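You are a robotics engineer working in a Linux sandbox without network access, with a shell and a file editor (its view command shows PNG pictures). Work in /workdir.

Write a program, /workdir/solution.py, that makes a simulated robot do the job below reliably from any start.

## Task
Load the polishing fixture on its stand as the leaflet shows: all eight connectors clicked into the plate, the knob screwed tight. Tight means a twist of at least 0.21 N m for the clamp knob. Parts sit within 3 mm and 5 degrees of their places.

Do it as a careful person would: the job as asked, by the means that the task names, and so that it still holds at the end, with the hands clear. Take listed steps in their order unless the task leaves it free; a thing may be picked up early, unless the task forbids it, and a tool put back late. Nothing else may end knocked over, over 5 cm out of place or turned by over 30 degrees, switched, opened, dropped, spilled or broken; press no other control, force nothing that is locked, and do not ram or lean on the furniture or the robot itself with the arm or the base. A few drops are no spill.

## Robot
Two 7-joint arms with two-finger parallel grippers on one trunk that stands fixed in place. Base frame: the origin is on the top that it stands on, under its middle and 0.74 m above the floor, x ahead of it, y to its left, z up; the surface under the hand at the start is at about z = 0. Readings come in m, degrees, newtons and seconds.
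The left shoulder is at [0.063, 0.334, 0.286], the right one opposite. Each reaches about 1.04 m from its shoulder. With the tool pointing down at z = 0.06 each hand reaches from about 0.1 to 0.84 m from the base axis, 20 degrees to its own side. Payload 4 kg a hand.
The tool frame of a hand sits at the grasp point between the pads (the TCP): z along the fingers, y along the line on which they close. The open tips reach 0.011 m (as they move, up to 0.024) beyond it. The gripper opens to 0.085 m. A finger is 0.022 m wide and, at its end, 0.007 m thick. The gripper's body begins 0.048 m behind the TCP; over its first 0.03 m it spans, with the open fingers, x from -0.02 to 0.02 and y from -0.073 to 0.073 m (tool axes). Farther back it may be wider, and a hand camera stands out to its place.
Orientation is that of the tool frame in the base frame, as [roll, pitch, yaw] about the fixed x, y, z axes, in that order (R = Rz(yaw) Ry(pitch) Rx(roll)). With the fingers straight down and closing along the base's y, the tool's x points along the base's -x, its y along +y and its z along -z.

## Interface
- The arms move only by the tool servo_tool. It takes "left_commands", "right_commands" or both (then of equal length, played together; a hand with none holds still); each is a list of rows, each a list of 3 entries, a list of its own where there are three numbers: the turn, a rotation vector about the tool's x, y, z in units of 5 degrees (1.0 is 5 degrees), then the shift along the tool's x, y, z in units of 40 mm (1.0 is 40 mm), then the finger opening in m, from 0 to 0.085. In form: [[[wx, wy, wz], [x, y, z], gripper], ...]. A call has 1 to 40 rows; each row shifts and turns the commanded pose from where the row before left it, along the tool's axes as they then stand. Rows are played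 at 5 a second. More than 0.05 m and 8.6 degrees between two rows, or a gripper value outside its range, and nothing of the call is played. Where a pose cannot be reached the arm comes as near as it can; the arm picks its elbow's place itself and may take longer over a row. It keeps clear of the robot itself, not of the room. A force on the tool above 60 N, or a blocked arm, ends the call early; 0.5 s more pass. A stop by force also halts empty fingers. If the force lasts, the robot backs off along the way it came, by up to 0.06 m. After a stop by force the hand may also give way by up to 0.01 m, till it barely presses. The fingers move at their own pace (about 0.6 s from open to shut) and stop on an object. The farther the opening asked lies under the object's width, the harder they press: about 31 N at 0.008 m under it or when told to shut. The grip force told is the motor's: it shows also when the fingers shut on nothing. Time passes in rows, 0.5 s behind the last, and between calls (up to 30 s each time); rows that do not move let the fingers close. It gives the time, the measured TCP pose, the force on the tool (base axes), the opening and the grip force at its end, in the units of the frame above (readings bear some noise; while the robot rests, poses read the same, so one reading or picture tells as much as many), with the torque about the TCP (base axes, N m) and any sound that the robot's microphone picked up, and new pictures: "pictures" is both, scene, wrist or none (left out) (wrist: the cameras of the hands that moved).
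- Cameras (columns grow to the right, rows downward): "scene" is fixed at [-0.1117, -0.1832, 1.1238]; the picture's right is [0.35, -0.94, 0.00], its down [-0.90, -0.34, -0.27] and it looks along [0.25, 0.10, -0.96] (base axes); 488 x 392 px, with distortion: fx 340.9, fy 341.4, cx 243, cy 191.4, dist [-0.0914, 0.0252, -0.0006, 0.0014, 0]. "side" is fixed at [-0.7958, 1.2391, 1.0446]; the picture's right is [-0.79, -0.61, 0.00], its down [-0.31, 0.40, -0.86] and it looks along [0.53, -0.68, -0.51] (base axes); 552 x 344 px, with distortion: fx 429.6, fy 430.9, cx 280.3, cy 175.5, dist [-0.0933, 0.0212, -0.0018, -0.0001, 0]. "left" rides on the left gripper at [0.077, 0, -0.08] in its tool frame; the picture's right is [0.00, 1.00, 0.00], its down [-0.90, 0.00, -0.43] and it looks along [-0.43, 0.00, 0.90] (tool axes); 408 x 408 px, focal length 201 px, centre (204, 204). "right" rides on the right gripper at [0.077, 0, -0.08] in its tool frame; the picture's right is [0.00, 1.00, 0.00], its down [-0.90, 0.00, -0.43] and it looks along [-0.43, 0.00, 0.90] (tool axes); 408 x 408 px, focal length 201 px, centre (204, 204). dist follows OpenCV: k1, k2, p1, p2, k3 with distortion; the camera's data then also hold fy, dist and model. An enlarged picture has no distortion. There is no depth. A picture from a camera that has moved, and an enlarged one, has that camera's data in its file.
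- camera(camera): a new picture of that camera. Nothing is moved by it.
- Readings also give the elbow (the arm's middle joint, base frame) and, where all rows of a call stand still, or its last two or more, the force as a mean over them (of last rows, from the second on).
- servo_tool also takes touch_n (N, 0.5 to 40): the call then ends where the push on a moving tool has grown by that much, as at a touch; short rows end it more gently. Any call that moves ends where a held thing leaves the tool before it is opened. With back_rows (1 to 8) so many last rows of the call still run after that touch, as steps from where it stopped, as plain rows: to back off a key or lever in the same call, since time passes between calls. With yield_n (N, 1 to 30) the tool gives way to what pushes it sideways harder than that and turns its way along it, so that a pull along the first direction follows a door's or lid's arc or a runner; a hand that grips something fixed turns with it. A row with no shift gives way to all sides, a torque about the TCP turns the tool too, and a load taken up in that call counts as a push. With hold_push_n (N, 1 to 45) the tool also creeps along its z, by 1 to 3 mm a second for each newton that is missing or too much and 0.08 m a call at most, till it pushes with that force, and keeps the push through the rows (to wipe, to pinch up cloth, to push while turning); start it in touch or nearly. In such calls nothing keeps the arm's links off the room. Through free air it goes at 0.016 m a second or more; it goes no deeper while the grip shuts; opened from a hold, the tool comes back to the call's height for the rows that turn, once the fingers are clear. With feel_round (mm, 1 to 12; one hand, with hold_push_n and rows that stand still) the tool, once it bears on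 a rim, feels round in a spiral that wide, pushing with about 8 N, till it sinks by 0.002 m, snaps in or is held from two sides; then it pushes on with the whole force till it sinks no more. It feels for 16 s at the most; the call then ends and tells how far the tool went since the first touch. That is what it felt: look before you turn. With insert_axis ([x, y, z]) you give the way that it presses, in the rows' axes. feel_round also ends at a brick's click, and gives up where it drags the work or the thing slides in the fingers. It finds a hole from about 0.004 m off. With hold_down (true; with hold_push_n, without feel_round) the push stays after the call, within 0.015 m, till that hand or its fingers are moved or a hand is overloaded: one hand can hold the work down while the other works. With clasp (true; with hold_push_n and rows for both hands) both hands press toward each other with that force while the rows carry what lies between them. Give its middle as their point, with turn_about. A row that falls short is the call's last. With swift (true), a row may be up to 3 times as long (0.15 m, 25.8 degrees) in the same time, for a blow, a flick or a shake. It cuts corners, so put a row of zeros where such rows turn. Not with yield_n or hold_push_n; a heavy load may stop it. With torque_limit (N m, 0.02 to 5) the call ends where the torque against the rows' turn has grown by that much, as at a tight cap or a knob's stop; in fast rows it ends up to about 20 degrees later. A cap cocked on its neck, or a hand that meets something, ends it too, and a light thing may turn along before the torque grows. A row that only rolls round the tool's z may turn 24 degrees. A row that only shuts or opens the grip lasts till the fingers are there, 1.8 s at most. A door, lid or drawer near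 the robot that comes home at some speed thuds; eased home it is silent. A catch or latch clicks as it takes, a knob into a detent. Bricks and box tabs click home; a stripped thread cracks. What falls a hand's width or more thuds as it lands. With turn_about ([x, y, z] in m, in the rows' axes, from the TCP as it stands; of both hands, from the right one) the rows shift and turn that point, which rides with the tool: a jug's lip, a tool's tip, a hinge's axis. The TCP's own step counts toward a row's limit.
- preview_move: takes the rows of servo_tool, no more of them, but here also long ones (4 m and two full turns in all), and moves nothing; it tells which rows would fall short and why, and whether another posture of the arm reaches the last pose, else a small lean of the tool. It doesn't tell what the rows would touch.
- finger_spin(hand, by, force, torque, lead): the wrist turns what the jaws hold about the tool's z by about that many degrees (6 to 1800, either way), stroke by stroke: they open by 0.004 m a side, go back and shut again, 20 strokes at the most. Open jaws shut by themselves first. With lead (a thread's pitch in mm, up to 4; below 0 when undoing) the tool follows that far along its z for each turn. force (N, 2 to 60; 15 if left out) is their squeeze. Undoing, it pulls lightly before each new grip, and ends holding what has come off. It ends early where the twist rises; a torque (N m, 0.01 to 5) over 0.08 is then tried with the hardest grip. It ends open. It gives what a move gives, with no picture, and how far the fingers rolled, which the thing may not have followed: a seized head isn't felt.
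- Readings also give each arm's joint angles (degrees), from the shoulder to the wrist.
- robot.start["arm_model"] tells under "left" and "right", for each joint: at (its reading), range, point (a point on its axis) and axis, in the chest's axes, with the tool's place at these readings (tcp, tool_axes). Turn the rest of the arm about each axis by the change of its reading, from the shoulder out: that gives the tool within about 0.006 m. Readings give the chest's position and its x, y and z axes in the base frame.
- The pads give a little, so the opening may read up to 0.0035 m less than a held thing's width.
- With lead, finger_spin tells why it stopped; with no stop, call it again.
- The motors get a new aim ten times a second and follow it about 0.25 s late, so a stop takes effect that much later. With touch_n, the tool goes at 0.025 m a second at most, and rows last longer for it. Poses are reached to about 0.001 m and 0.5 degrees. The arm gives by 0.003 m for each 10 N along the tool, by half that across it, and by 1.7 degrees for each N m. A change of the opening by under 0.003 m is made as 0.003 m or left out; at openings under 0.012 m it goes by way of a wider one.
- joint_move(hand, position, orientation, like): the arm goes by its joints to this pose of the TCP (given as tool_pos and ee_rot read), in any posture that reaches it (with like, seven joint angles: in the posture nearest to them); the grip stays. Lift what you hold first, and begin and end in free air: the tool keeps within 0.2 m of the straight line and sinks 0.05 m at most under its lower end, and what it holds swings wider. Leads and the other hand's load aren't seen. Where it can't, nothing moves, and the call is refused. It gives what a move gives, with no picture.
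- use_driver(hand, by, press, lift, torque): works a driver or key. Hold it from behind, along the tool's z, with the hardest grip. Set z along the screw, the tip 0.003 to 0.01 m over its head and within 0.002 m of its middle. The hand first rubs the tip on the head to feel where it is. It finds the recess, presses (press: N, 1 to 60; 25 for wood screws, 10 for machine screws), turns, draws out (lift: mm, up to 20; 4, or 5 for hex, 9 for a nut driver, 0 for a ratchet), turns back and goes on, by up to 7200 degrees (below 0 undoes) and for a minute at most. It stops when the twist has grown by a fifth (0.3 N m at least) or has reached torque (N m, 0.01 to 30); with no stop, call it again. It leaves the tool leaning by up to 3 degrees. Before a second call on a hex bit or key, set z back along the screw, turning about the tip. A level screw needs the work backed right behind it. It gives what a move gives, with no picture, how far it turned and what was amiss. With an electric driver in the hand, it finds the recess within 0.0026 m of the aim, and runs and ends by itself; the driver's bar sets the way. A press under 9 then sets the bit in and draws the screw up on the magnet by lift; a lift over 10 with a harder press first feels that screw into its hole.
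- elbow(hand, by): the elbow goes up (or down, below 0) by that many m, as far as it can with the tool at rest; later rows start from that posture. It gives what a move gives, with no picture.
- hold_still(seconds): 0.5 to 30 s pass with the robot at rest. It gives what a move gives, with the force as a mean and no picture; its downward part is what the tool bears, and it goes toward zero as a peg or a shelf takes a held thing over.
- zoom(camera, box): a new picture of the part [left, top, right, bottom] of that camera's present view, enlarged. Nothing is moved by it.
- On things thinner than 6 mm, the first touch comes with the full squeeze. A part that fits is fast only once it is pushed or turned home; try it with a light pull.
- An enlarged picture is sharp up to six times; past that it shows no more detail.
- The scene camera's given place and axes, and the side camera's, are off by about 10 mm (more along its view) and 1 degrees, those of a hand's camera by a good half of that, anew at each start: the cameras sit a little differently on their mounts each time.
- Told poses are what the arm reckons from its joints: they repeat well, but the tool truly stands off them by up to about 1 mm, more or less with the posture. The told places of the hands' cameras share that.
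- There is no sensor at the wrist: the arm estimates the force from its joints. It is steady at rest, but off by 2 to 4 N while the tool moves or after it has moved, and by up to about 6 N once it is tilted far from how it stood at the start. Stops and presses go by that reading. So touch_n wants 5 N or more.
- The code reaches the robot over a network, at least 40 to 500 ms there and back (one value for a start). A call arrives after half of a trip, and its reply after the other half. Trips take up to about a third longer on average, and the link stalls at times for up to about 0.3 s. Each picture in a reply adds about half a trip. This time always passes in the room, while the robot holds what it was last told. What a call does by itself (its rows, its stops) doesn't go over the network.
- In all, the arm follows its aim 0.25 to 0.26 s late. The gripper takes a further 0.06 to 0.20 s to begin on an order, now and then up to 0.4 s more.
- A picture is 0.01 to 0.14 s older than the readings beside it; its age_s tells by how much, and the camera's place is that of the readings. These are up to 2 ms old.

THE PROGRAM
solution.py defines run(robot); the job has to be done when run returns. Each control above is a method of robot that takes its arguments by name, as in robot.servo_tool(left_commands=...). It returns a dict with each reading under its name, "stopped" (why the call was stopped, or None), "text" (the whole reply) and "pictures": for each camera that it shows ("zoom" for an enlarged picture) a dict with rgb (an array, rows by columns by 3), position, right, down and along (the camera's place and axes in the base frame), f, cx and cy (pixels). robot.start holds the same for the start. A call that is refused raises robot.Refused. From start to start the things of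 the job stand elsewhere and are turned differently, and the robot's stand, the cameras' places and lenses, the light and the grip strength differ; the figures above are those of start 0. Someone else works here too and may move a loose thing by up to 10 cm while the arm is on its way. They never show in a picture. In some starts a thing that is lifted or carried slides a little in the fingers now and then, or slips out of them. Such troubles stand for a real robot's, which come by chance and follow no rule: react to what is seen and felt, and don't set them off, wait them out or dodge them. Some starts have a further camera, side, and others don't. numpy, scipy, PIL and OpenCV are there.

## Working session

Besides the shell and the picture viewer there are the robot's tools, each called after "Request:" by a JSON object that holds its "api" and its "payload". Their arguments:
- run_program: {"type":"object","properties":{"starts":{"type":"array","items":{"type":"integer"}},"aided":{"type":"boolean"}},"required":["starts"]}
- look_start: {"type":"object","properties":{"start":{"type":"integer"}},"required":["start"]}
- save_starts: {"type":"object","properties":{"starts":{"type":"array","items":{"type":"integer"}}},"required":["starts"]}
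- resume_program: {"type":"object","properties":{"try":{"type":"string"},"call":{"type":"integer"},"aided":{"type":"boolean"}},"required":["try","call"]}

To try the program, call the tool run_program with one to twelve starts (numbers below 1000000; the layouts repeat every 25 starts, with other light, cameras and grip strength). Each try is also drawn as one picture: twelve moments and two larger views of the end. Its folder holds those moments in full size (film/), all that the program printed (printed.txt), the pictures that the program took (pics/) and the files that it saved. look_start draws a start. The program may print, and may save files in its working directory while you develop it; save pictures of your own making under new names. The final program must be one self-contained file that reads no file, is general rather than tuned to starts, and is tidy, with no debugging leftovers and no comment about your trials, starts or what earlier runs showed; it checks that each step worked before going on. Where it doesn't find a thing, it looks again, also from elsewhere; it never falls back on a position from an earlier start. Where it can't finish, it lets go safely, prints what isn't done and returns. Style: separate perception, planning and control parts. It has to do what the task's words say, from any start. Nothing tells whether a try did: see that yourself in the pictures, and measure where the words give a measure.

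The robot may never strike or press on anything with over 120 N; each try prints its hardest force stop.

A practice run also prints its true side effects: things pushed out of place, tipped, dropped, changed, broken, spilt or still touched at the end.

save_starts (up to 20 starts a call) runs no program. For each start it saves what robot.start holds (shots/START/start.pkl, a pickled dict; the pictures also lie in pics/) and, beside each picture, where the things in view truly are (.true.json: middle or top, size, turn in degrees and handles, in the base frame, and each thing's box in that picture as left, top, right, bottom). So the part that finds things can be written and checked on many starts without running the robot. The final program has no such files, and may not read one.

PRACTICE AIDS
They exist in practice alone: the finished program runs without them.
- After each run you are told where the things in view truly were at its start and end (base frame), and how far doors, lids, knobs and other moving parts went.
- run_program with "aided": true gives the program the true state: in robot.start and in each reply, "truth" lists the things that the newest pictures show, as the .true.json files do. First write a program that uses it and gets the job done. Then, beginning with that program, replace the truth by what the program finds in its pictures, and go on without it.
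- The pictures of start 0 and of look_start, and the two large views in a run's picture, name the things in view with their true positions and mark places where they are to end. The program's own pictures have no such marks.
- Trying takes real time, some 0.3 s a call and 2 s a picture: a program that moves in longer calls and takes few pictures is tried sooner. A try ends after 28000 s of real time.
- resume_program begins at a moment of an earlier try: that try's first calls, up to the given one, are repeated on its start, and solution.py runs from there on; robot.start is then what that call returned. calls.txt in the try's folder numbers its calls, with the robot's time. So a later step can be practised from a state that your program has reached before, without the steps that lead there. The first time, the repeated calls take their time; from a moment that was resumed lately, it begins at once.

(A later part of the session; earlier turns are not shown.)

```bash
cd /workdir; ls runs/041_start106; cat debug.py; tail -120 runs/041_start106/debug.txt | cut -c1-220 | grep -v "no grasp" | tail -90
```

```text
calls.txt
debug.txt
film
film.png
log.pkl
pics
printed.txt
solution.py


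# ---- practice only ----
import pickle, traceback, time
np.set_printoptions(precision=2, suppress=True, linewidth=200)
_F = open("debug.txt", "w"); _LOG = []; _N = dict(calls=0, t=0.0, pics=0); _print = print
def _say(*a): _print(f"[{_N['calls']} t{_N['t']:.0f}]", *a, file=_F); _F.flush()
def print(*a): _say("PRINT", *a); _print(*a)
def _d(P): return f"{P[:3,3]/MM} y{yaw_of(P):.1f} l{turn_vector(P[:3,:3]@turning((0,0,-yaw_of(P))))[:2]}"
class _Robot:
    def __init__(s, r): s._r = r; s.start = r.start; s.Refused = r.Refused
    def __getattr__(s, name):
        def call(**k):
            _N["calls"] += 1
            try: r = getattr(s._r, name)(**k)
            except s.Refused as e: _say("REFUSED", name, e, np.round(k.get("like", 0)), np.round(np.multiply(k.get("position", 0), 1e3))); raise
            _N["t"] = r.get("t", _N["t"])
            side = k.get("hand") or next((x[:-9] for x in k if x.endswith("_commands")), None)
            if name == "preview_move":
                if "fall short" in r["text"]: _say("preview", r["text"][:400])
            elif side:
                extra = [l for l in r["text"].split("\n") if not l.startswith(("left_", "right_", "chest", "t:", "right joints allow", "left joints allow"))]
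                opt = {a: b for a, b in k.items() if a not in ("hand", "position", "orientation", "like", "pictures", "insert_axis") and not a.endswith("_commands")}
                e = f" dq{np.abs(np.array(r[side+'_joint angles'])-k['like']).max():.0f} q{np.array(r[side+'_joint angles']).round()}" if name == "joint_move" else ""
                _say(f"  {name[:5]} {side[0]} {opt or ''} {np.array(r[side+'_tool_pos'])*1e3} F{np.array(r[side+'_force'])} g{r[side+'_finger_gap']*1e3:.1f}{e}", (r["stopped"] or "").split("; the commanded")[0].replace("the force on the tool changed by as much as was asked", "TOUCH").split("hand): ")[-1], [l for l in extra if not l.startswith("stopped in row")] or "", f"T{r[side+'_torque']}" if name == "finger_spin" else "")
            return r
        return call
def _wrap(owner, name, after=None, before=None):
    f = owner[name] if isinstance(owner, dict) else getattr(owner, name)
    def g(*a, **k):
        if before: before(*a, **k)
        r = f(*a, **k)
        if after: after(r, *a, **k)
        return r
    if isinstance(owner, dict): owner[name] = g
    else: setattr(owner, name, g)
def _view(v, cam, pic):
    _N["pics"] += 1; v.n = _N["pics"]
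    _LOG.append(dict(n=v.n, call=_N["calls"], cam=cam.name, pose=v.pose, tool=v.tool, gap=v.gap, fits=[],
                     pic={k: x for k, x in pic.items() if k != "rgb"}, jpg=cv2.imencode(".png", pic["rgb"][..., ::-1])[1].tobytes()))
_wrap(Camera, "view", _view)
def _fit(tag):
    def after(f, view, kind, pose, *a, **k):
        _LOG[view.n - 1]["fits"].append((tag, kind.name, pose, f.pose, f.score))
        if tag == "held": _say(f"  held#{view.n} {kind.name} d{(inverse(view.tool)@f.pose)[:3,3]/MM-(inverse(view.tool)@pose)[:3,3]/MM} r{turn_vector(view.tool[:3,:3].T@f.pose[:3,:3]@pose[:3,:3].T@view.tool[:3,:3])} s{f.score:.2f}/{f.seen:.2f} at {f.pose[:3,3]/MM}")
        elif tag == "askew": _say(f"  askew#{view.n} {kind.name} {_d(f.pose)} s{f.score:.2f}/{f.seen:.2f}")
        elif view.focal[0] > 205 and view.distortion is None or f.score < .5: _say(f"  fit#{view.n} {kind.name} {f.pose[:3,3]/MM} d{(f.pose[:3,3]-pose[:3,3])/MM} y{yaw_of(f.pose):.1f} s{f.score:.2f}/{f.seen:.2f}")
    return after
_wrap(globals(), "fit_on_table", _fit("table")); _wrap(globals(), "fit_held", _fit("held"))
_wrap(globals(), "fit_askew", _fit("askew"))
_wrap(globals(), "find_mount", lambda r, *a: _say("mount", round(r[1], 2), (r[0][:3, 3] - SIGHT_LINE[:3, 3]) / MM))
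_wrap(globals(), "find_drift", lambda r, *a: _say("drift", round(r[1], 2)))
_wrap(Lookout, "survey", lambda r, s: _say("WORLD", [(t.kind.name, t.pose[:2, 3].round(3).tolist(), round(yaw_of(t.pose))) for t in s.world.things], "LOST", [t.kind.name for t in s.world.lost]))
def _save(): pickle.dump(_LOG, open("log.pkl", "wb"))
_wrap(Handler, "pick", before=lambda s, arm, st: _say("PICK", st.target.kind.name, arm.side, f"{st.grasp.way} c{st.cost:.0f}", st.target.pose[:3, 3] / MM))
_wrap(Handler, "drag", before=lambda s, arm, st, e: _say("DRAG", arm.side, f"{st.grasp.way} c{st.cost:.0f}", st.target.pose[:3, 3] / MM, "by", (e.pose - st.target.pose)[:3, 3] / MM))
_wrap(Handler, "place", before=lambda s, arm, st: _say("PLACE", st.target.kind.name, arm.side, f"{st.grasp.way} c{st.cost:.0f}", st.target.pose[:3, 3] / MM, "" if st.target.carrier else "STAGE"))
_work = Job.work
def _work2(s):
    try: _work(s)
    except (Setback, Failure): raise
    except Exception: print(traceback.format_exc()); raise
Job.work = _work2
_run = run
def run(robot):
    try: _run(_Robot(robot))
    except Exception: print(traceback.format_exc())
    finally: _save(); _print("end", _N)
_wrap(globals(), "fit_silhouette", lambda f, vs, near, cr: _say(f"  silh#{vs[0].n},{vs[1].n} mid{apply(f.pose,(0,0,.0275))/MM} lean{lean_of(f.pose):.0f} dir{np.degrees(np.arctan2(f.pose[1,2],f.pose[0,2])):.0f} s{f.score:.2f}/{f.seen:.2f}"))
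[101 t172]   joint r  [300.4 -90.4 194.6] F[-2.3 -0.8 -0.6] g0.0 dq1 q[ 81.  15.  44. 116. -13.  54. -30.]   
[105 t176]   joint r  [380.1 -90.7 194.9] F[-0.5 -0.8 -0.1] g0.0 dq3 q[ 68.  23.  42. 106. -18.  58. -18.]   
[108 t176]   silh#54,51 mid[  50.34 -285.69   27.5 ] lean0 dir0 s0.00/0.00
[109 t180]   joint r  [345.  -21.1 217.5] F[-0.4 -1.2 -2. ] g0.0 dq1 q[ 53.  28.  19.  89. -18.  77. -29.]   
[112 t180]   silh#57,51 mid[221.71 -99.74   6.99] lean91 dir-163 s0.82/1.00
[112 t180]   silh#57,54 mid[222.84 -99.69  27.5 ] lean0 dir0 s0.00/0.00
[112 t180] PICK connector right (20, -7, 0) c10 [248.02 -91.75   7.52]
[113 t193]   joint r  [ 220.8 -100.3  166.4] F[ 1.1 -0.7  1. ] g0.0 dq0 q[ 54.  20. -20. 117.  21.  62.  21.]   
[115 t193]   fit#59 connector [246.69 -93.57   7.52] d[-1.33 -1.83 -0.  ] y-162.4 s0.57/1.00
[117 t197]   servo r  [ 220.1 -102.6   76.3] F[-0.2 -1.2  0. ] g63.2   
[118 t197]   fit#60 connector [247.67 -95.72   7.52] d[ 0.98 -2.15  0.  ] y-162.1 s0.39/1.00
[119 t201]   servo r {'touch_n': 9} [ 220.3 -102.3   29.4] F[-0.7 -0.9  0.7] g63.2   
[120 t203]   servo r {'touch_n': 9} [ 221.  -102.1   29. ] F[-0.2 -1.2  2.5] g63.2 TOUCH  
[121 t204]   servo r  [ 220.6 -102.5   31.7] F[ 0.  -1.4  0.5] g63.2   
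[122 t206]   servo r  [ 220.7 -101.8   34. ] F[-0.1  0.   5.3] g0.0   
[123 t208]   servo r  [ 220.5 -101.8   34.1] F[ 0.1  0.2 -1.4] g63.2   
[124 t210]   servo r  [ 221.  -102.3  167.4] F[ 0.  -1.3  0. ] g63.2   
[124 t210] PRINT Setback: the fingers didn't close on the connector.
[124 t210] PICK connector right (20, -7, 0) c12 [246.69 -93.57   7.52]
[125 t218]   joint r  [ 220.  -102.5  166.7] F[-0.9 -2.2 -0.2] g63.2 dq2 q[ 68.  18.  -2. 118.  16.  60.  28.]   
[127 t218]   fit#62 connector [247.29 -94.35   7.52] d[ 0.6  -0.78 -0.  ] y-169.4 s0.47/1.00
[129 t222]   servo r  [ 220.7 -100.3   75.9] F[ 0.9 -0.8  1. ] g63.2   
[130 t222]   fit#63 connector [248.67 -96.94   7.52] d[ 1.38 -2.59  0.  ] y-172.8 s0.46/1.00
[131 t225]   servo r {'touch_n': 9} [ 221.2 -100.4   42.5] F[-0.2 -1.4  2.4] g63.2 TOUCH  
[132 t227]   servo r  [ 220.4 -100.5  167.6] F[ 0.  -1.9 -2.2] g63.2   
[132 t227] PRINT Setback: the fingers met something beside the connector.
[132 t227] PICK connector right (0, 0, 0) c13 [248.67 -96.94   7.52]
[133 t239]   joint r  [ 220.8 -100.7  163.8] F[-0.9 -0.7 -0.5] g63.2 dq1 q[ 18.  12. -44. 127.  14.  44.  26.]   
[135 t239]   fit#65 connector [247.62 -95.83   7.52] d[-1.05  1.11 -0.  ] y-172.9 s0.53/1.00
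[137 t243]   servo r  [220. -99.  73.] F[-1.  -0.6  0.5] g63.2   
[138 t243]   fit#66 connector [247.56 -95.56   7.52] d[-0.06  0.28 -0.  ] y-165.1 s0.41/1.00
[139 t247]   servo r {'touch_n': 9} [220.1 -99.4  26.8] F[-1.3 -0.9  3.1] g63.2   
[140 t248]   servo r {'touch_n': 9} [219.9 -99.5  26.7] F[-0.5 -1.5  3.5] g63.2 TOUCH  
[141 t249]   servo r  [220.3 -98.9  28.9] F[ 0.6 -1.8 -0.7] g63.2   
[142 t251]   servo r  [220.7 -98.8  31.9] F[0.5 0.8 4.3] g0.0   
[143 t254]   servo r  [220.7 -99.   32.1] F[-0.4 -0.7 -0.1] g62.9   
[144 t256]   servo r  [219.5 -98.8 163.8] F[-0.2 -1.4 -1.4] g62.9   
[144 t256] PRINT Setback: the fingers didn't close on the connector.
[144 t256] PICK connector right (90, (-15, 6)) c1 [ 241.03 -213.53    8.49]
[145 t264]   joint r  [ 241.9 -213.1  186.9] F[-0.7  1.4 -0.9] g62.9 dq3 q[ 23.   8.  -3. 125.  -5.  61. -16.]   
[147 t264]   fit#68 connector holder [ 236.23 -193.12    0.17] d[-2.5  -0.47  0.17] y99.0 s0.90/1.00
[149 t268]   servo r  [ 239.5 -214.4   96.9] F[-0.6  1.8  0.8] g16.9   
[150 t268]   fit#69 connector holder [ 235.55 -193.82   -0.51] d[-0.68 -0.7  -0.51] y99.0 s0.93/1.00
[151 t272]   servo r {'touch_n': 9} [ 239.  -214.9   50.2] F[-1.2 -1.   1.8] g16.9   
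[152 t274]   servo r  [ 239.1 -214.9   50.4] F[-1.3 -1.1  2.1] g8.8   
[153 t276]   servo r  [ 238.4 -214.9  188.2] F[-0.7 -0.3 -0.8] g8.8   
[153 t276] PLACE connector right (90, (-15, 6)) c1 [298.88 -18.61  33.51] 
[154 t278]   joint r  [298.7 -17.9 187. ] F[-0.8 -1.  -0.3] g8.8 dq2 q[ 43.  26.  -2.  98. -10.  67. -40.]   
[155 t278]   held#70 connector d[-0.25 -0.1   0.07] r[ 0.38  0.   -0.11] s0.77/0.73 at [298.55 -17.9  144.09]
[155 t278]   fit#70 polishing plate [254.48   0.24  30.98] d[-0.01  0.61  0.98] y89.8 s0.92/0.92
[157 t282]   servo r  [299.5 -18.3 100.9] F[-0.1 -0.9  0.3] g8.8   
[158 t282]   held#71 connector d[ 0.57  0.04 -0.16] r[-0.02 -0.    0.12] s0.77/0.73 at [299.64 -18.63  57.99]
[158 t282]   fit#71 polishing plate [254.92  -0.16  31.1 ] d[ 0.44 -0.4   1.1 ] y89.8 s0.95/0.62
[159 t284]   servo r  [298.9 -19.   94. ] F[0.3 0.6 0.9] g8.8   
[160 t286]   servo r {'touch_n': 8} [299.2 -18.8  79.7] F[-0.5 -1.2 -1.8] g8.8 TOUCH  
[161 t288]   servo r  [298.9 -19.   78.3] F[ 2.  -0.1  7.5] g8.8   
[162 t289]   servo r  [298.5 -19.2  76.6] F[1.3 0.7 8.4] g8.8  ['heard: snap'] 
[163 t291]   servo r  [298.6 -19.1  76.6] F[-1.  -0.5 -2.6] g8.8   
[164 t292]   servo r  [299.  -19.   77.7] F[-1.7 -0.9 -0.8] g16.9   
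[165 t294]   servo r  [298.6 -19.1 189. ] F[-2.1 -0.7 -1.9] g16.9   
[166 t294] PICK connector right (90, (-15, 6)) c0 [ 245.46 -256.04    7.49]
[167 t303]   joint r  [ 245.8 -256.4  187. ] F[ 0.6  1.3 -0.2] g16.9 dq0 q[ 18.   7.   0. 127.  -3.  61.  -7.]   
[169 t303]   fit#74 connector holder [ 235.39 -193.8    -0.04] d[-0.16  0.02 -0.04] y99.0 s0.88/1.00
[171 t307]   servo r  [ 245.7 -255.9   96.4] F[-0.5 -0.1  0.7] g16.9   
[172 t307]   fit#75 connector holder [ 235.78 -193.43   -0.47] d[ 0.39  0.37 -0.47] y99.0 s0.98/0.99
[173 t310]   servo r {'touch_n': 9} [ 246.6 -255.3   50.4] F[-0.8  0.6  1. ] g16.9   
[174 t312]   servo r  [ 246.6 -255.4   50.3] F[-0.8  0.7  0.9] g8.8   
[175 t314]   servo r  [ 246.4 -255.5  187.9] F[-0.5 -0.9 -1. ] g8.8   
[175 t314] PLACE connector right (90, (-15, 6)) c1 [299.34  18.04  34.1 ] 
[176 t317]   joint r  [300.1  18.3 187.4] F[-0.2 -1.3 -0.3] g8.8 dq1 q[ 46.  30.  -1.  92. -11.  69. -43.]   
[177 t317]   held#76 connector d[-0.32 -0.04  0.09] r[ 0.19 -0.    0.03] s0.76/0.70 at [298.58  18.25 144.64]
[177 t317]   fit#76 polishing plate [254.83  -0.4   31.1 ] d[-0.09 -0.24  1.1 ] y89.1 s0.94/0.94
[179 t321]   servo r  [301.2  17.5 100.3] F[-1.8 -1.   0.7] g8.8   
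[180 t321]   held#77 connector d[-0.27 -0.    0.07] r[-0.01 -0.    0.1 ] s0.76/0.70 at [299.4   17.55  57.54]
[180 t321]   fit#77 polishing plate [255.05   0.08  30.93] d[0.22 0.48 0.93] y89.1 s0.88/0.61
[181 t323]   servo r  [301.2  17.4  93.4] F[-0.5 -0.8  0.3] g8.8   
[182 t325]   servo r {'touch_n': 8} [301.4  18.2  85.5] F[-1.4 -2.3  0.5] g8.8 TOUCH  
[183 t329]   servo r {'hold_push_n': 9, 'feel_round': 3} [300.6  17.2  80.4] F[0.  0.9 2.5] g8.8 it sank and bears again, or is held from two sides ['the right tool went since the first touch: [-0.0006, -0.0009, -0.0051]
[184 t330]   servo r  [300.6  17.2  80.4] F[0.1 0.6 2.1] g8.8   
[185 t332]   servo r  [300.4  17.   79.3] F[ 0.7  1.6 13.8] g8.8   
[186 t333]   servo r  [300.2  17.   78.9] F[ 2.4  1.3 15.7] g8.8   
[187 t335]   servo r  [300.3  16.8  76.2] F[ 2.7  2.7 14.5] g8.8  ['heard: snap'] 
[188 t336]   servo r  [300.6  17.2  76.1] F[-0.1  1.3  0.1] g8.8   
[189 t338]   servo r  [300.7  17.2  76. ] F[-0.3  0.6 -0.3] g16.9   
[190 t340]   servo r  [300.8  17.4 188.3] F[ 0.3  0.2 -2.2] g16.9   
[191 t340] PRINT Stopped (Failure): too many setbacks in a row.
[192 t374]   joint r  [ 475.7 -327.9  322.5] F[0.2 0.4 0. ] g16.9 dq3 q[ -2.   9.   2.  94.  -6.  69. -21.]   
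[193 t377]   joint r  [ 273.5 -633.7  447.4] F[ 1.5 -1.5 -0.3] g16.9 dq3 q[-52. -10.   3.  95.   0.  70.  -0.]   
[193 t377] PRINT Not done: the far four connectors, the near four connectors, the boot guide, the large ring weight, the small ring weight, the clamp knob.
```

View /workdir/runs/041_start106/film.png

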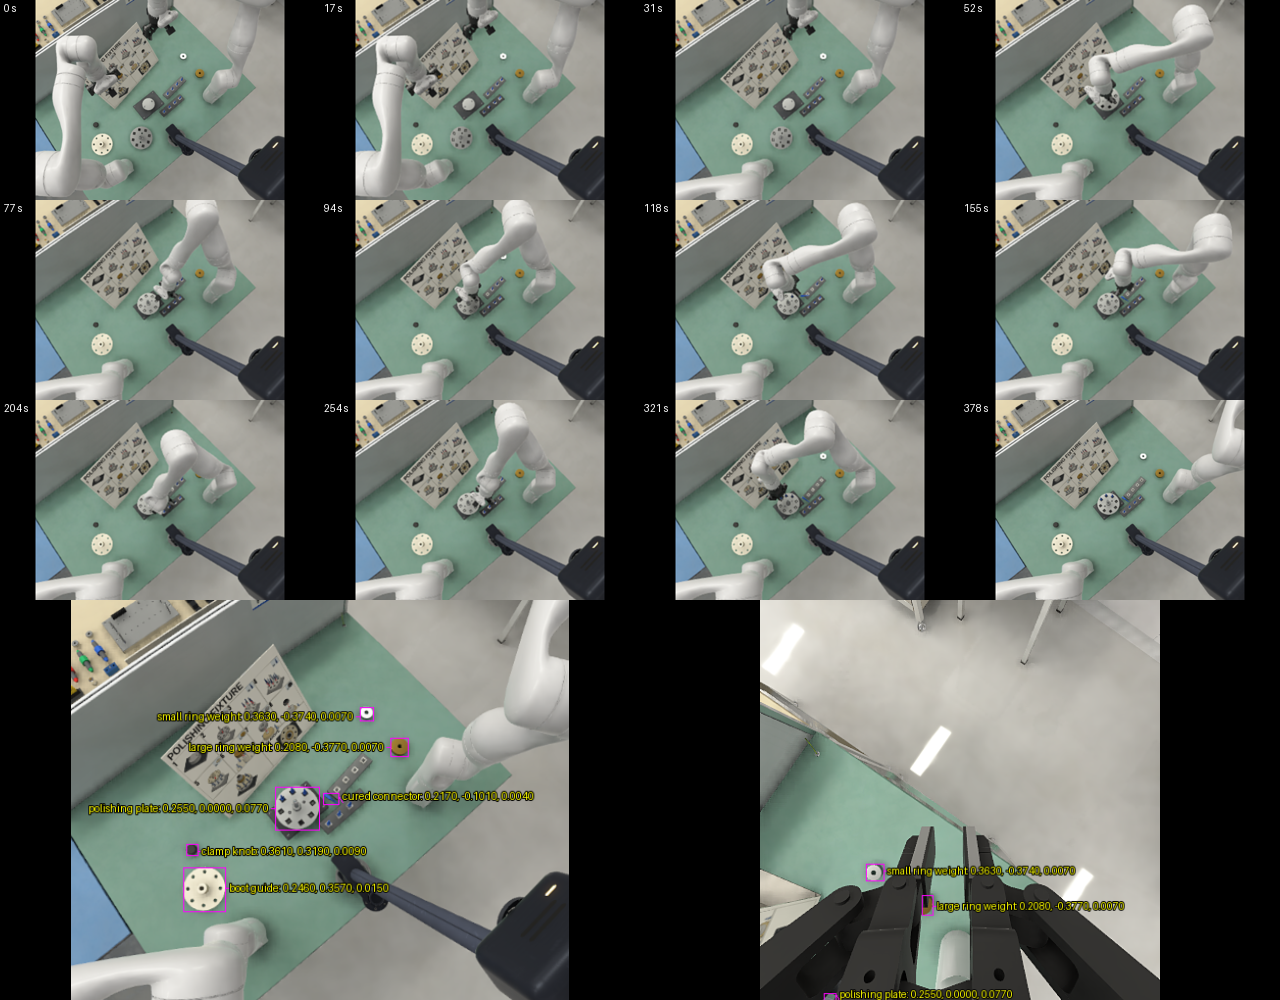

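```bash
cd /workdir; cat lv.py; cat src/d2_conn.py; sed -n '/^\[9[0-9] /p' runs/041_start106/debug.txt | cut -c1-200 | tail -16
```

```text
# view logged pictures: python3 lv.py run n n n ... [-c cols] [-s scale] [-n (no overlay)]
from dev import *
G=globals(); load('a','b','c','d','d2','e','f','g')
CAMERA_MOUNT = frame((0.077, 0.0, -0.0796), np.array([[0, -0.90254, -0.43061], [1, 0, 0], [0, -0.43061, 0.90254]]))
KINDS={k.name:k for k in (STAND,HOLDER,PLATE,GUIDE,LARGE_RING,SMALL_RING,KNOB,CONNECTOR,LEAFLET)}
_C={}
def log(run):
    if run not in _C: _C[run]=pickle.load(open(f'/workdir/runs/{run}/log.pkl','rb'))
    return _C[run]
def view_of(e):
    pic=dict(e['pic'],rgb=cv2.imdecode(np.frombuffer(e['jpg'],np.uint8),1)[...,::-1])
    if 'pose' in e: return View(pic,e['pose'],e['tool'],e['gap'])
    if e['mount'] is None: return View(pic,e['drift']@told_pose(pic))
    T=told_pose(pic)@inverse(CAMERA_MOUNT); return View(pic,T@e['mount'],T,e['gap'])
def picture(e,overlay=True,scale=1.0,gamma=1.0):
    v=view_of(e); im=cv2.resize((255*(np.clip(v.image[...,::-1],0,255)/255)**gamma).astype(np.uint8),None,fx=scale,fy=scale,interpolation=cv2.INTER_CUBIC)
    if overlay:
        for tag,name,pin,pout,s in e['fits']:
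            k=KINDS[name]; o=KNOB_CAP_OUTLINE if k is KNOB and tag=='held' else k.outline or connector_outline(v,pout)
            im=draw(G,v,o,pout,scale=scale,im=im)
    cv2.putText(im,str(e['n']),(4,16),0,.55,(0,255,255),2)
    return im
if __name__=='__main__':
    a=sys.argv[1:]; opt=lambda k,d:(float(a.pop(a.index(k)+1)),a.remove(k))[0] if k in a else d
    c=int(opt('-c',3)); s=opt('-s',1.0); gm=opt('-g',1.0); ov='-n' not in a; a=[x for x in a if x!='-n']
    L=log(a[0]); mont([picture(L[int(n)-1],ov,s,gm) for n in a[1:]],'v/a.png',c,1)


CONNECTOR_BODY = np.vstack([box_corners((-2.6, -2.1, 0), (2.6, 2.1, 1)), box_corners((-3.8, -3.3, 24), (3.8, 3.3, 25)),
                            box_corners((-4.5, -3.5, 1.9), (4.5, 3.5, 24.3)), box_corners((-4, -4, 1.9), (4, 4, 24.3))])
CONNECTOR_BOOT = np.vstack([ring_points(4.0, 26), ring_points(3.9, 34), ring_points(1.8, 55)])


def connector_outline(view, pose):
    """The silhouette of a connector's body and boot tip as this view sees it."""
    eye = apply(inverse(pose), view.eye) / MM

    def pixels(points):
        return view.project(apply(pose, points * MM)).astype(np.float32)

    rows = []
    for piece, other in ((CONNECTOR_BODY, CONNECTOR_BOOT), (CONNECTOR_BOOT, CONNECTOR_BODY)):
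        corners, cover = piece[cv2.convexHull(pixels(piece), returnPoints=False)[:, 0]], cv2.convexHull(pixels(other))
        for start, end in zip(corners, np.roll(corners, 1, axis=0)):
            count = round(np.linalg.norm(end - start) / (1.8 if abs(end[2] - start[2]) > 5 else 0.7))
            if count and (piece is CONNECTOR_BODY or start[2] == end[2] == 55):
                normal, inset = unit(np.cross(end - start, eye - start)), (end - start) / count / 2
                normal *= np.sign(normal @ (start - piece.mean(axis=0)))
                edge = line_edge(start + inset, end - inset, normal, count)
                rows += [row for row, pixel in zip(edge, pixels(edge[:, :3]))
                         if cv2.pointPolygonTest(cover, tuple(map(float, pixel)), True) < -2]
    return Outline(*rows)


def shows_connector(view, pose):
    """Whether the view is blue along a connector at this pose; None if it can't see there."""
    pixels = view.project(apply(pose, np.outer(np.linspace(14, 42, 15), UP) * MM))
    pixels = pixels[view.shows(pixels)]
    return bool(sample(view.is_blue(), pixels[None]).mean() > 0.4) if len(pixels) > 5 else None


def bluest_spot(view, near, reach):
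    """The point of the table, within reach of a pose, that looks bluest in the view."""
    steps = np.arange(-reach, reach, 1.5 * MM)
    points = np.stack(np.broadcast_arrays(near[0, 3] + steps, near[1, 3] + steps[:, None], 0.0), axis=-1)
    pixels = view.project(points)
    blue = cv2.GaussianBlur(sample(view.is_blue(), pixels) * view.shows(pixels), None, 6)
    return points[np.unravel_index(blue.argmax(), blue.shape)]


def widest_blue(view):
    """The pixels of the widest blue patch in a view, which leaves the other patches out from then on."""
    blue = ndimage.binary_opening(view.is_blue() * view.free, iterations=2)
    patches = ndimage.label(blue)[0]
    widest = blue & (patches == np.bincount(patches[blue], minlength=1).argmax())
    view.free[ndimage.binary_dilation(blue & ~widest, iterations=6)] = 0
    return np.argwhere(widest)[:, ::-1]


def fit_silhouette(views, near, can_rest):
    """Fit a connector near a point to how far the blue in each view reaches in every direction.

    Poses in which it can rest are the likelier ones, and most of all those in which it stands or lies level.
    """
    bearings, corners = ring_points(1.0, 0, 24)[:, :2].T, np.vstack([CONNECTOR_BODY[8:], CONNECTOR_BOOT]) * MM
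    blues = [widest_blue(view) for view in views]
    if min(map(len, blues)) < 100:
        return Fit(frame(near), 0.0, 0.0)
    reaches = [np.max(pixels @ bearings, axis=0) + 0.5 for pixels in blues]

    def posed(values):
        shift, yaw, lean = values[:3] * MM, *values[3:]
        return upright(*near + shift, yaw) @ frame(turn=turning((0, -lean, 0))) @ frame(-20 * MM * UP)

    def compare(values):
        """By how many mm the connector would reach too far, and where that can be seen."""
        misses, shown = [], []
        for view, reach in zip(views, reaches):
            pixels = view.project(apply(posed(values), corners))
            misses += [(np.max(pixels @ bearings, axis=0) - reach) / view.pixels_per_mm(near)]
            shown += [view.shows(pixels[np.argmax(pixels @ bearings, axis=0)])]
        return np.concatenate(misses), np.concatenate(shown)

    def weighed(values):
        misses, shown = compare(values)
        return misses * np.where(shown | (misses < 0), 1, 0.05)

    def refined(values, free):
        for scale in (5, 0.4):
            found = least_squares(lambda change: weighed(values + free * change), np.zeros(5),
                                  loss="cauchy", f_scale=scale, max_nfev=30)
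            values = values + free * found.x
        return values

    def rated(values, doubt):
        misses, shown = compare(values)
        pose = shifted(posed(values), max(-apply(posed(values), corners)[:, 2].min(), 0) * UP)
        doubt += 0.15 * np.sin(np.radians(2 * lean_of(pose))) ** 2
        return Fit(pose, np.mean(shown / (1 + (misses / 0.8) ** 4)) - doubt, shown.mean())

    starts = np.array([(0, 0, 20, 0, 0), (0, 0, 20, 45, 0), *[(0, 0, 4, yaw, 90) for yaw in range(0, 360, 60)]])
    level = [refined(start + (0, 0, ledge, 0, 0), np.array([1, 1, 0, 1, 0])) for ledge in (0, 8) for start in starts]
    fits = [rated(values, 0) for values in level] + [rated(refined(values, 1), 0.1) for values in level[:len(starts)]]
    return max(fits, key=lambda fit: fit.score + 0.2 * can_rest(fit.pose))


def slid_poses(tool, pose, step):
    """The poses of a held part that has slid sideways and down (mm) and swung between the pads, and those amounts."""
    pads = frame(apply(tool, (0, 0, 0.018)), np.column_stack([np.cross(UP, tool[:3, 1]), tool[:3, 1], -UP]))
    ranges = np.arange(-6, 6.1, step), np.arange(-8, 16.1, step), np.arange(-10, 10.1, step) * 3
    slides = np.stack(np.meshgrid(*ranges), axis=-1).reshape(-1, 3)
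    moves = np.tile(np.eye(4), (len(slides), 1, 1))
    moves[:, :3, :3], moves[:, [0, 2], 3] = rotations(np.eye(3)[1], slides[:, 2]), slides[:, :2] * MM
    return pads @ moves @ np.linalg.inv(pads) @ pose, slides


def fit_between_pads(view, outline, pose, reach, twist, loose):
    """One view hardly tells a part's depth, so its height and its swing are kept unless it is loose."""
    scale = view.pixels_per_mm(pose[:3, 3])
    windows = np.maximum(np.array([reach, 0.6 * reach, 0.7, 0.4, 0.3]) * scale, 2)
    axes = np.column_stack([unit(np.cross(UP, view.tool[:3, 1])), view.tool[:3, 1], UP])
    spread = (1.5, 0.8, 1.5 * loose, 1.0, 3 * loose, twist)
    return fit_outline([view], outline, pose, spread, windows, axes, max(0.7, 0.2 * scale))


def connector_support(view, poses):
    """For each pose, how well the blue between the fingers begins and ends where that connector would.

    Its body fills three lines side by side, which a connector in the background doesn't. The top face of its boot
    is left out, because it may shine grey.
    """
    eye, step = apply(inverse(view.tool), view.eye), 0.05
    bearings = np.arange(15, 75, step)
    middle = np.outer(eye[2] + eye[0] / np.tan(np.radians(bearings)), UP)
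    pixels = view.project(apply(view.tool, [middle + (0, y * MM, 0) for y in (0, -3.3, 3.3)]))
    blue = sample(view.is_blue(), pixels)
    slope = ndimage.gaussian_filter1d(np.log(sample(view.image, pixels) + 15), 2, axis=1, order=1)
    edge = np.tanh(np.linalg.norm(slope, axis=2) / 0.06)
    edge = 0.4 * edge + 0.6 * ndimage.maximum_filter1d(edge, 15)
    local = inverse(view.tool) @ poses
    corners = np.vstack([CONNECTOR_BODY, CONNECTOR_BOOT[::4]]) * MM
    x, z = (local[:, axis, :3] @ corners.T + local[:, axis, 3:] - eye[axis] for axis in (0, 2))
    spans = np.clip((np.degrees(np.arctan2(-x, z)) - bearings[0]) / step, 15, len(bearings) - 16).astype(int)
    foot, face, tip = spans.min(axis=1), spans[:, -4:].min(axis=1) - 8, spans.max(axis=1)
    total, wide = np.cumsum(blue[0]), blue.min(axis=0)
    share = (total[face] - total[foot]) / np.maximum(face - foot, 20)
    at_foot = edge.max(axis=0)[foot] + 0.7 * (wide[foot + 14] - wide[foot - 14])
    at_tip = edge[0, tip] - 0.4 * blue[0, tip + 14]
    return 4 * share + at_foot + at_tip


STEADY, AT_KNOWN_HEIGHT, ANY_SLIDE = (1.5, 0, 0), (3, 0, 9), (6, 16, 30)


def fit_held_connector(view, pose, leeway):
    """leeway limits how far it may have slid sideways, slid down and swung. Seen end on, it doesn't show that.

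    One that is held across the fingers isn't measured.
    """
    if view.tool[:3, 2] @ pose[:3, 2] > -0.66:
        return Fit(pose, 0.0, 0.0)
    poses, slides = slid_poses(view.tool, pose, 0.5)
    unlikely = 0.15 * np.linalg.norm(slides / (1.5, 6, 10), axis=1)
    unlikely += 0.6 * (leeway is ANY_SLIDE) * np.any(np.abs(slides) > STEADY, axis=1)
    unlikely[np.any(np.abs(slides) > leeway, axis=1)] = np.inf
    end_on = unit(view.eye - pose[:3, 3]) @ pose[:3, 2] > np.cos(np.radians(12))
    start = pose if end_on else poses[np.argmax(connector_support(view, poses) - unlikely)]
    view = copy.copy(view)
    view.free = np.ones_like(view.free)
    pad = (-11, 36), (11, 36), (11, 2), (6, -0.5), (-11, 0)
    for side in (-1, 1):
        view.hide(apply(view.tool, [(x * MM, side * (view.gap / 2 + out * MM), finger_reach(view.gap) - back * MM)
                                    for x, back in pad for out in (-0.7, 7)]))
    return fit_between_pads(view, connector_outline(view, start), start, 1.2, 0.5, False)


def at_height(eye, pose, height):
    """The pose moved along the line of sight, which leaves it looking the same, until it has this height."""
    sight = pose[:3, 3] - eye
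    return shifted(pose, sight * (height - pose[2, 3]) / sight[2])


def has_slid(before, after):
    """Whether two measures of a held part differ by more than their scatter."""
    swing, shift = np.linalg.norm((after - before)[:3, 2:], axis=0)
    return shift > 1.6 * MM or swing > np.radians(2.8)


def fit_held(view, kind, pose, leeway=ANY_SLIDE):
    """Fit a part that was last seen at this pose in the fingers. A round one may also have rolled between the pads."""
    if kind is CONNECTOR:
        return fit_held_connector(view, pose, leeway)
    outline = KNOB_CAP_OUTLINE if kind is KNOB else kind.outline

    def bettered(fit, starts):
        others = [fit_between_pads(view, outline, start, 2.5, 2, True) for start in starts]
        return max([fit, *others], key=lambda one: one.score + 0.1 * (one is fit))

    steady, slid = (fit_between_pads(view, outline, pose, 2.5, 2, loose) for loose in (False, True))
    if slid.score < 0.7:
        poses = slid_poses(view.tool, pose, 2)[0]
        reach = max(1.5, 1.2 * view.pixels_per_mm(pose[:3, 3]))
        slid = bettered(slid, poses[np.argsort(-edge_support(view, view.brightness(), outline, poses, reach))[:8]])
    if slid.score < 0.7 and kind.period:
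        slid = bettered(slid, [slid.pose @ upright(0, 0, 0, yaw) for yaw in range(-21, 22, 3)])
    if has_slid(pose, slid.pose) and (slid.score > steady.score + 0.05 or has_slid(pose, steady.pose)):
        return slid
    return slid if slid.score > steady.score + 0.15 else steady
[90 t155]   joint r  [240.4 -94.8 171.9] F[-2.3 -0.6  0.9] g16.9 dq4 q[ 87.  11.  41. 125. -10.  47. -23.]   
[92 t155]   fit#47 connector [249.82 -90.65   4.5 ] d[-0.35  1.34  0.  ] y-103.4 s0.53/1.00
[94 t159]   servo r  [240.2 -94.2  80.3] F[-0.9 -0.6 -0.1] g0.0   
[95 t159]   fit#48 connector [249.69 -90.43   4.5 ] d[-0.14  0.21 -0.  ] y-83.5 s0.64/0.87
[96 t162]   servo r {'touch_n': 9} [240.  -94.4  42.2] F[ 0.8 -1.1  1.1] g0.0   
[97 t165]   servo r {'touch_n': 6} [240.3 -93.8  31.6] F[-0.1 -0.6  3.2] g0.0 TOUCH  
[98 t166]   servo r  [240.3 -93.8  31.6] F[ 0.1 -0.3  8.2] g0.0   
[99 t167]   servo r {'touch_n': 18} [237.2 -94.   31.7] F[2.5 0.2 7.1] g0.0   
```

```bash
cd /workdir; awk -F'[][ ]' '$2>=60 && $2<=112' runs/041_start106/debug.txt | cut -c1-200 | grep -v "servo" ; python3 lv.py 041_start106 47 48 51 57 59 60 62 63 66 -c 3
```

```text
[62 t101] PICK connector right (0, (-15, 6)) c0 [ 236.69 -171.28    7.86]
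[63 t104]   joint r  [ 236.4 -171.1  187.5] F[ 0.   1.6 -0.7] g16.9 dq2 q[ 35.  10. -22. 124.  15.  59.  30.]   
[65 t104]   fit#32 connector holder [ 239.36 -192.77   -0.17] d[ 0.36 -0.62 -0.17] y96.3 s0.87/1.00
[68 t108]   fit#33 connector holder [ 238.73 -192.66    0.49] d[-0.63  0.11  0.49] y96.3 s0.84/0.93
[71 t116] PLACE connector right (0, (-15, 6)) c0 [272.73  44.03  33.51] 
[72 t118]   joint r  [265.4 -56.7 193.5] F[ 0.4 -0.8 -1. ] g0.0 dq18 q[ 51.  22. -11. 104.  11.  67.  26.] the held thing left the tool ['heard: thud', 'stopped (right hand): the held thing left the t
[72 t118] PRINT Setback: the right arm didn't arrive: stopped (right hand): the held thing left the tool; the commanded pose is now the measured one.
[73 t120] PRINT Setback: the connector slipped out.
[74 t122]   joint r  [264.1  -2.4 194.9] F[-1.3 -3.5 -0.7] g16.9 dq2 q[ 57.  18.  -2. 107.   1.  55.  31.]   
[78 t126]   joint r  [339.9 -64.9 273.4] F[-1.1  0.5  0. ] g16.9 dq6 q[ 42.   1.   6. 116. -11.  45.  30.]   
[81 t126]   silh#39,36 mid[139.75 -37.53  27.5 ] lean0 dir0 s0.00/0.00
[82 t130]   joint r  [223.9   3.2 274. ] F[ 0.1 -0.6  0.8] g16.9 dq4 q[ 50.   0.  -4. 117. -16.  48.  46.]   
[85 t130]   silh#42,36 mid[224.29 -99.32   4.5 ] lean90 dir-163 s0.41/0.50
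[85 t130]   silh#42,39 mid[ 225.25 -102.03   27.5 ] lean0 dir0 s0.00/0.00
[86 t135]   joint r  [223.7 -72.8 194.8] F[-1.3 -0.2  1.4] g16.9 dq5 q[ 53.   8.  -5. 120.   1.  51.  32.]   
[89 t135]   silh#45,36 mid[ 223.88 -100.06    4.5 ] lean90 dir-163 s0.69/0.75
[89 t135]   silh#45,39 mid[232.75 -99.03  27.5 ] lean0 dir0 s0.00/0.00
[89 t135]   silh#45,42 mid[223.98 -99.95   4.5 ] lean90 dir-163 s0.68/0.75
[89 t135] DRAG right (180, 0, 10, 0) c8 [250.17 -91.98   4.5 ] by [-4.83  1.29  0.  ]
[90 t155]   joint r  [240.4 -94.8 171.9] F[-2.3 -0.6  0.9] g16.9 dq4 q[ 87.  11.  41. 125. -10.  47. -23.]   
[92 t155]   fit#47 connector [249.82 -90.65   4.5 ] d[-0.35  1.34  0.  ] y-103.4 s0.53/1.00
[95 t159]   fit#48 connector [249.69 -90.43   4.5 ] d[-0.14  0.21 -0.  ] y-83.5 s0.64/0.87
[101 t172]   joint r  [300.4 -90.4 194.6] F[-2.3 -0.8 -0.6] g0.0 dq1 q[ 81.  15.  44. 116. -13.  54. -30.]   
[105 t176]   joint r  [380.1 -90.7 194.9] F[-0.5 -0.8 -0.1] g0.0 dq3 q[ 68.  23.  42. 106. -18.  58. -18.]   
[108 t176]   silh#54,51 mid[  50.34 -285.69   27.5 ] lean0 dir0 s0.00/0.00
[109 t180]   joint r  [345.  -21.1 217.5] F[-0.4 -1.2 -2. ] g0.0 dq1 q[ 53.  28.  19.  89. -18.  77. -29.]   
[112 t180]   silh#57,51 mid[221.71 -99.74   6.99] lean91 dir-163 s0.82/1.00
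[112 t180]   silh#57,54 mid[222.84 -99.69  27.5 ] lean0 dir0 s0.00/0.00
[112 t180] PICK connector right (20, -7, 0) c10 [248.02 -91.75   7.52]
```

View /workdir/v/a.png

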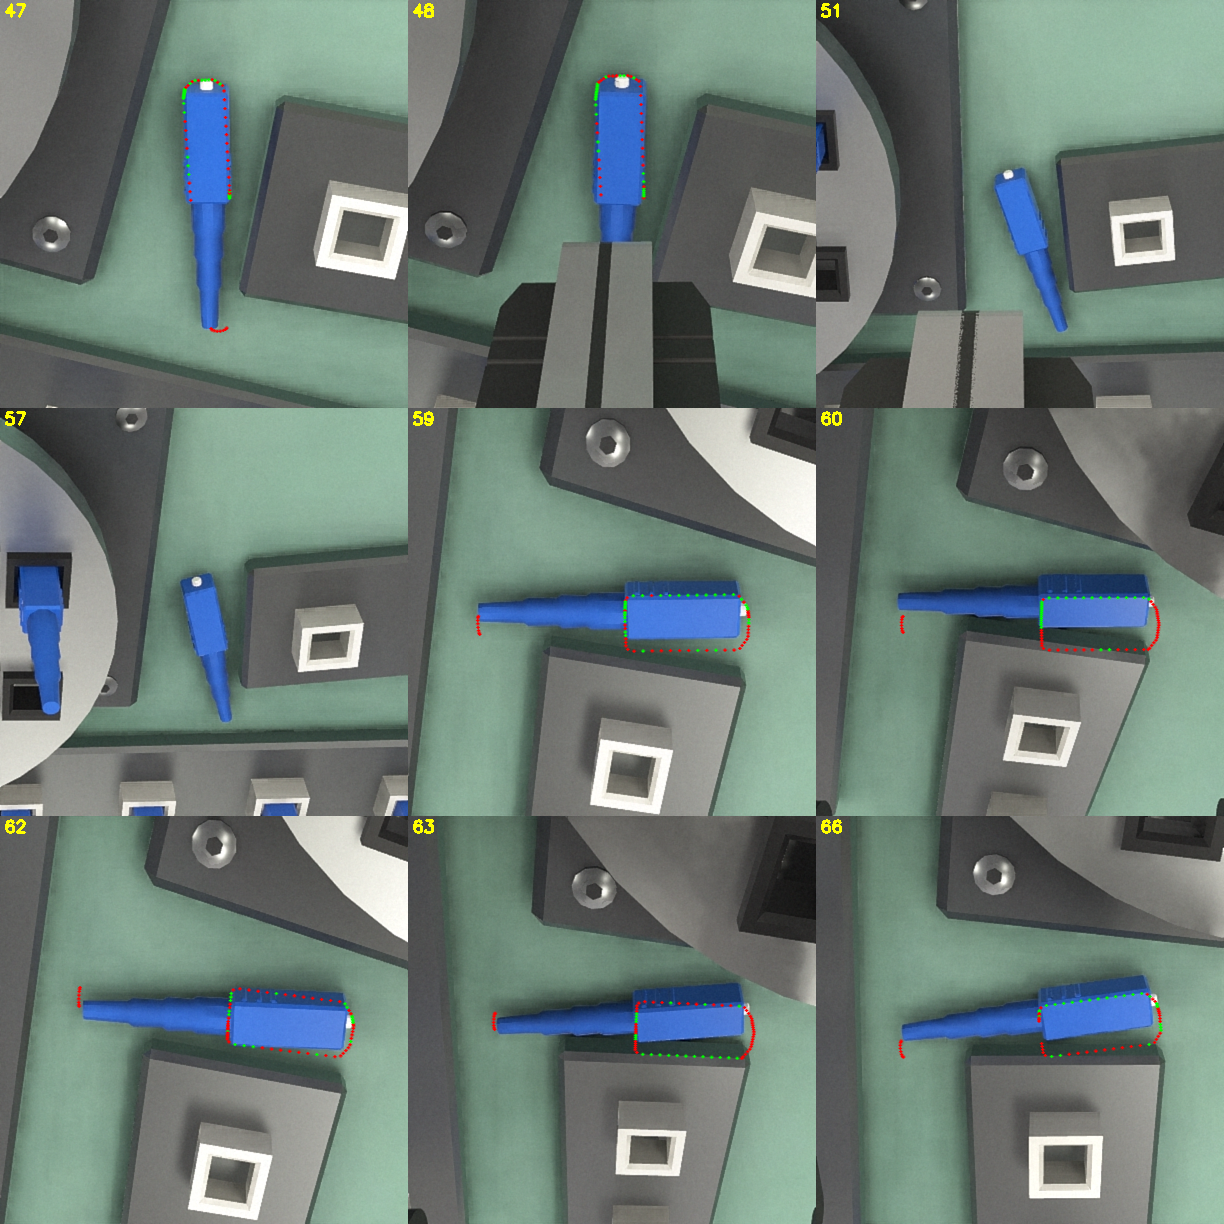

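```bash
cd /workdir; grep -n -B7 -A8 "isn't seen" runs/041_start104/debug.txt | cut -c1-170 | grep -v servo | head -70
```

```text
145-[148 t196] PICK connector right (0, (0, 0)) c4 [ 68.5  -64.05   8.  ]
146-[149 t201]   joint r  [ 68.2 -64.3 185.7] F[0.  0.  1.4] g16.7 dq3 q[ 49.   7. -42. 126.   6.  48.   3.]   
147-[151 t201]   fit#64 connector holder [  76.55 -127.37    0.32] d[-0.4  -0.89  0.32] y97.7 s0.78/0.91
149-[154 t204]   fit#65 connector holder [  76.23 -127.04    0.45] d[-0.32  0.33  0.45] y97.6 s0.51/0.86
151:[155 t206] PRINT Setback: the connector isn't seen in its place.
152-[156 t208]   joint r  [ 67.7 -10.5 195.3] F[ 0.1 -0.3  0.6] g16.7 dq0 q[ 71.  11. -20. 118.   5.  52.  -4.]   
153-[158 t208] PICK connector right (0, (0, 0)) c7 [ 67.94 -64.59   8.45]
154-[159 t212]   joint r  [ 67.5 -64.7 185.9] F[-0.2 -0.4  1.5] g16.7 dq2 q[ 68.   5. -22. 127.   2.  48.   6.]   
155-[161 t212]   fit#69 connector holder [  75.9  -127.17    0.37] d[-0.33 -0.13  0.37] y97.6 s0.77/0.93
157-[164 t214]   fit#70 connector holder [  76.13 -126.8     0.27] d[0.23 0.37 0.27] y97.6 s0.47/0.86
159:[165 t217] PRINT Setback: the connector isn't seen in its place.
160-[166 t219]   joint r  [ 67.7 -10.2 195.2] F[-0.5 -0.2  2. ] g16.7 dq1 q[ 88.  10.  -1. 118.   0.  52.   1.]   
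161-[168 t219] PICK connector right (0, (0, 0)) c5 [ 67.82 -64.35   8.27]
162-[169 t224]   joint r  [ 67.8 -64.  185.6] F[0.6 1.4 0.6] g16.7 dq2 q[ 29.  14. -68. 126.  17.  50. -10.]   
163-[171 t224]   fit#74 connector holder [  76.48 -127.28    0.23] d[ 0.35 -0.48  0.23] y97.7 s0.76/0.91
165-[174 t227]   fit#75 connector holder [  76.47 -127.16    0.67] d[-0.01  0.13  0.67] y97.7 s0.49/0.86
167:[175 t230] PRINT Setback: the connector isn't seen in its place.
168-[176 t232]   joint r  [ 95.2 -18.  194.9] F[0.4 1.  0.8] g16.7 dq1 q[ 46.  14. -44. 118.  12.  53. -37.]   
169-[178 t232] PICK connector right (0, (0, 0)) c5 [ 68.05 -64.72   8.67]
170-[179 t238]   joint r  [ 68.1 -64.3 185.7] F[0.1 0.3 0. ] g16.7 dq3 q[ 24.  41. -98. 126.  44.  68. -47.]   
171-[181 t238]   fit#79 connector holder [  76.13 -126.7     0.3 ] d[-0.34  0.46  0.3 ] y97.6 s0.75/0.92
173-[184 t241]   fit#80 connector holder [  76.72 -126.69    0.3 ] d[0.59 0.   0.3 ] y97.7 s0.49/0.86
175:[185 t243] PRINT Setback: the connector isn't seen in its place.
176-[186 t245]   joint r  [ 94.9 -17.2 195.2] F[0.5 0.9 0.8] g16.7 dq0 q[ 30.  24. -70. 118.  27.  57. -54.]   
177-[188 t245] PICK connector right (0, (0, 0)) c7 [ 68.32 -64.26   8.3 ]
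178-[189 t251]   joint r  [ 67.6 -63.7 185.9] F[-0.5  0.4  0.2] g16.7 dq1 q[ 89.   4.   1. 128.  -0.  48.  10.]   
179-[191 t251]   fit#84 connector holder [  75.83 -126.81    0.53] d[-0.88 -0.11  0.53] y97.5 s0.76/0.92
181-[194 t254]   fit#85 connector holder [  76.04 -127.04    0.44] d[ 0.21 -0.24  0.44] y97.6 s0.47/0.86
183:[195 t256] PRINT Setback: the connector isn't seen in its place.
184-[196 t258]   joint r  [ 67.6 -73.6 273.5] F[-0.8  1.1  2. ] g16.7 dq1 q[ 86. -20.  -1. 132.  -2.  48.   4.]   
185-[198 t258] PICK connector right (0, (0, 0)) c8 [ 67.69 -64.6    8.44]
186-[199 t261]   joint r  [ 67.7 -64.5 185.1] F[0.4 0.2 2. ] g16.7 dq8 q[100.   4.  12. 128.  -1.  48.  11.]   
187-[201 t261]   fit#89 connector holder [  76.26 -127.04    0.38] d[0.22 0.01 0.38] y97.7 s0.76/0.92
189-[204 t264]   fit#90 connector holder [  75.91 -126.86    0.28] d[-0.35  0.18  0.28] y97.6 s0.53/0.86
191:[205 t266] PRINT Setback: the connector isn't seen in its place.
192-[206 t269]   joint r  [ 67.5 -73.5 274.1] F[ 0.4 -1.   1.3] g16.7 dq2 q[ 84. -20.  -2. 131.  -2.  48.   6.]   
193-[208 t269] PICK connector right (0, (0, 0)) c2 [ 67.57 -64.41   8.28]
194-[209 t278]   joint r  [ 67.3 -64.5 185.3] F[1.  1.  0.7] g16.7 dq1 q[  26.   44. -100.  126.   46.   70.  130.]   
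195-[211 t278]   fit#94 connector holder [  76.81 -125.85   -0.24] d[ 0.89  1.01 -0.24] y97.6 s0.91/1.00
197-[214 t280]   fit#95 connector holder [  76.46 -126.35   -0.29] d[-0.35 -0.51 -0.29] y97.6 s0.83/0.90
```

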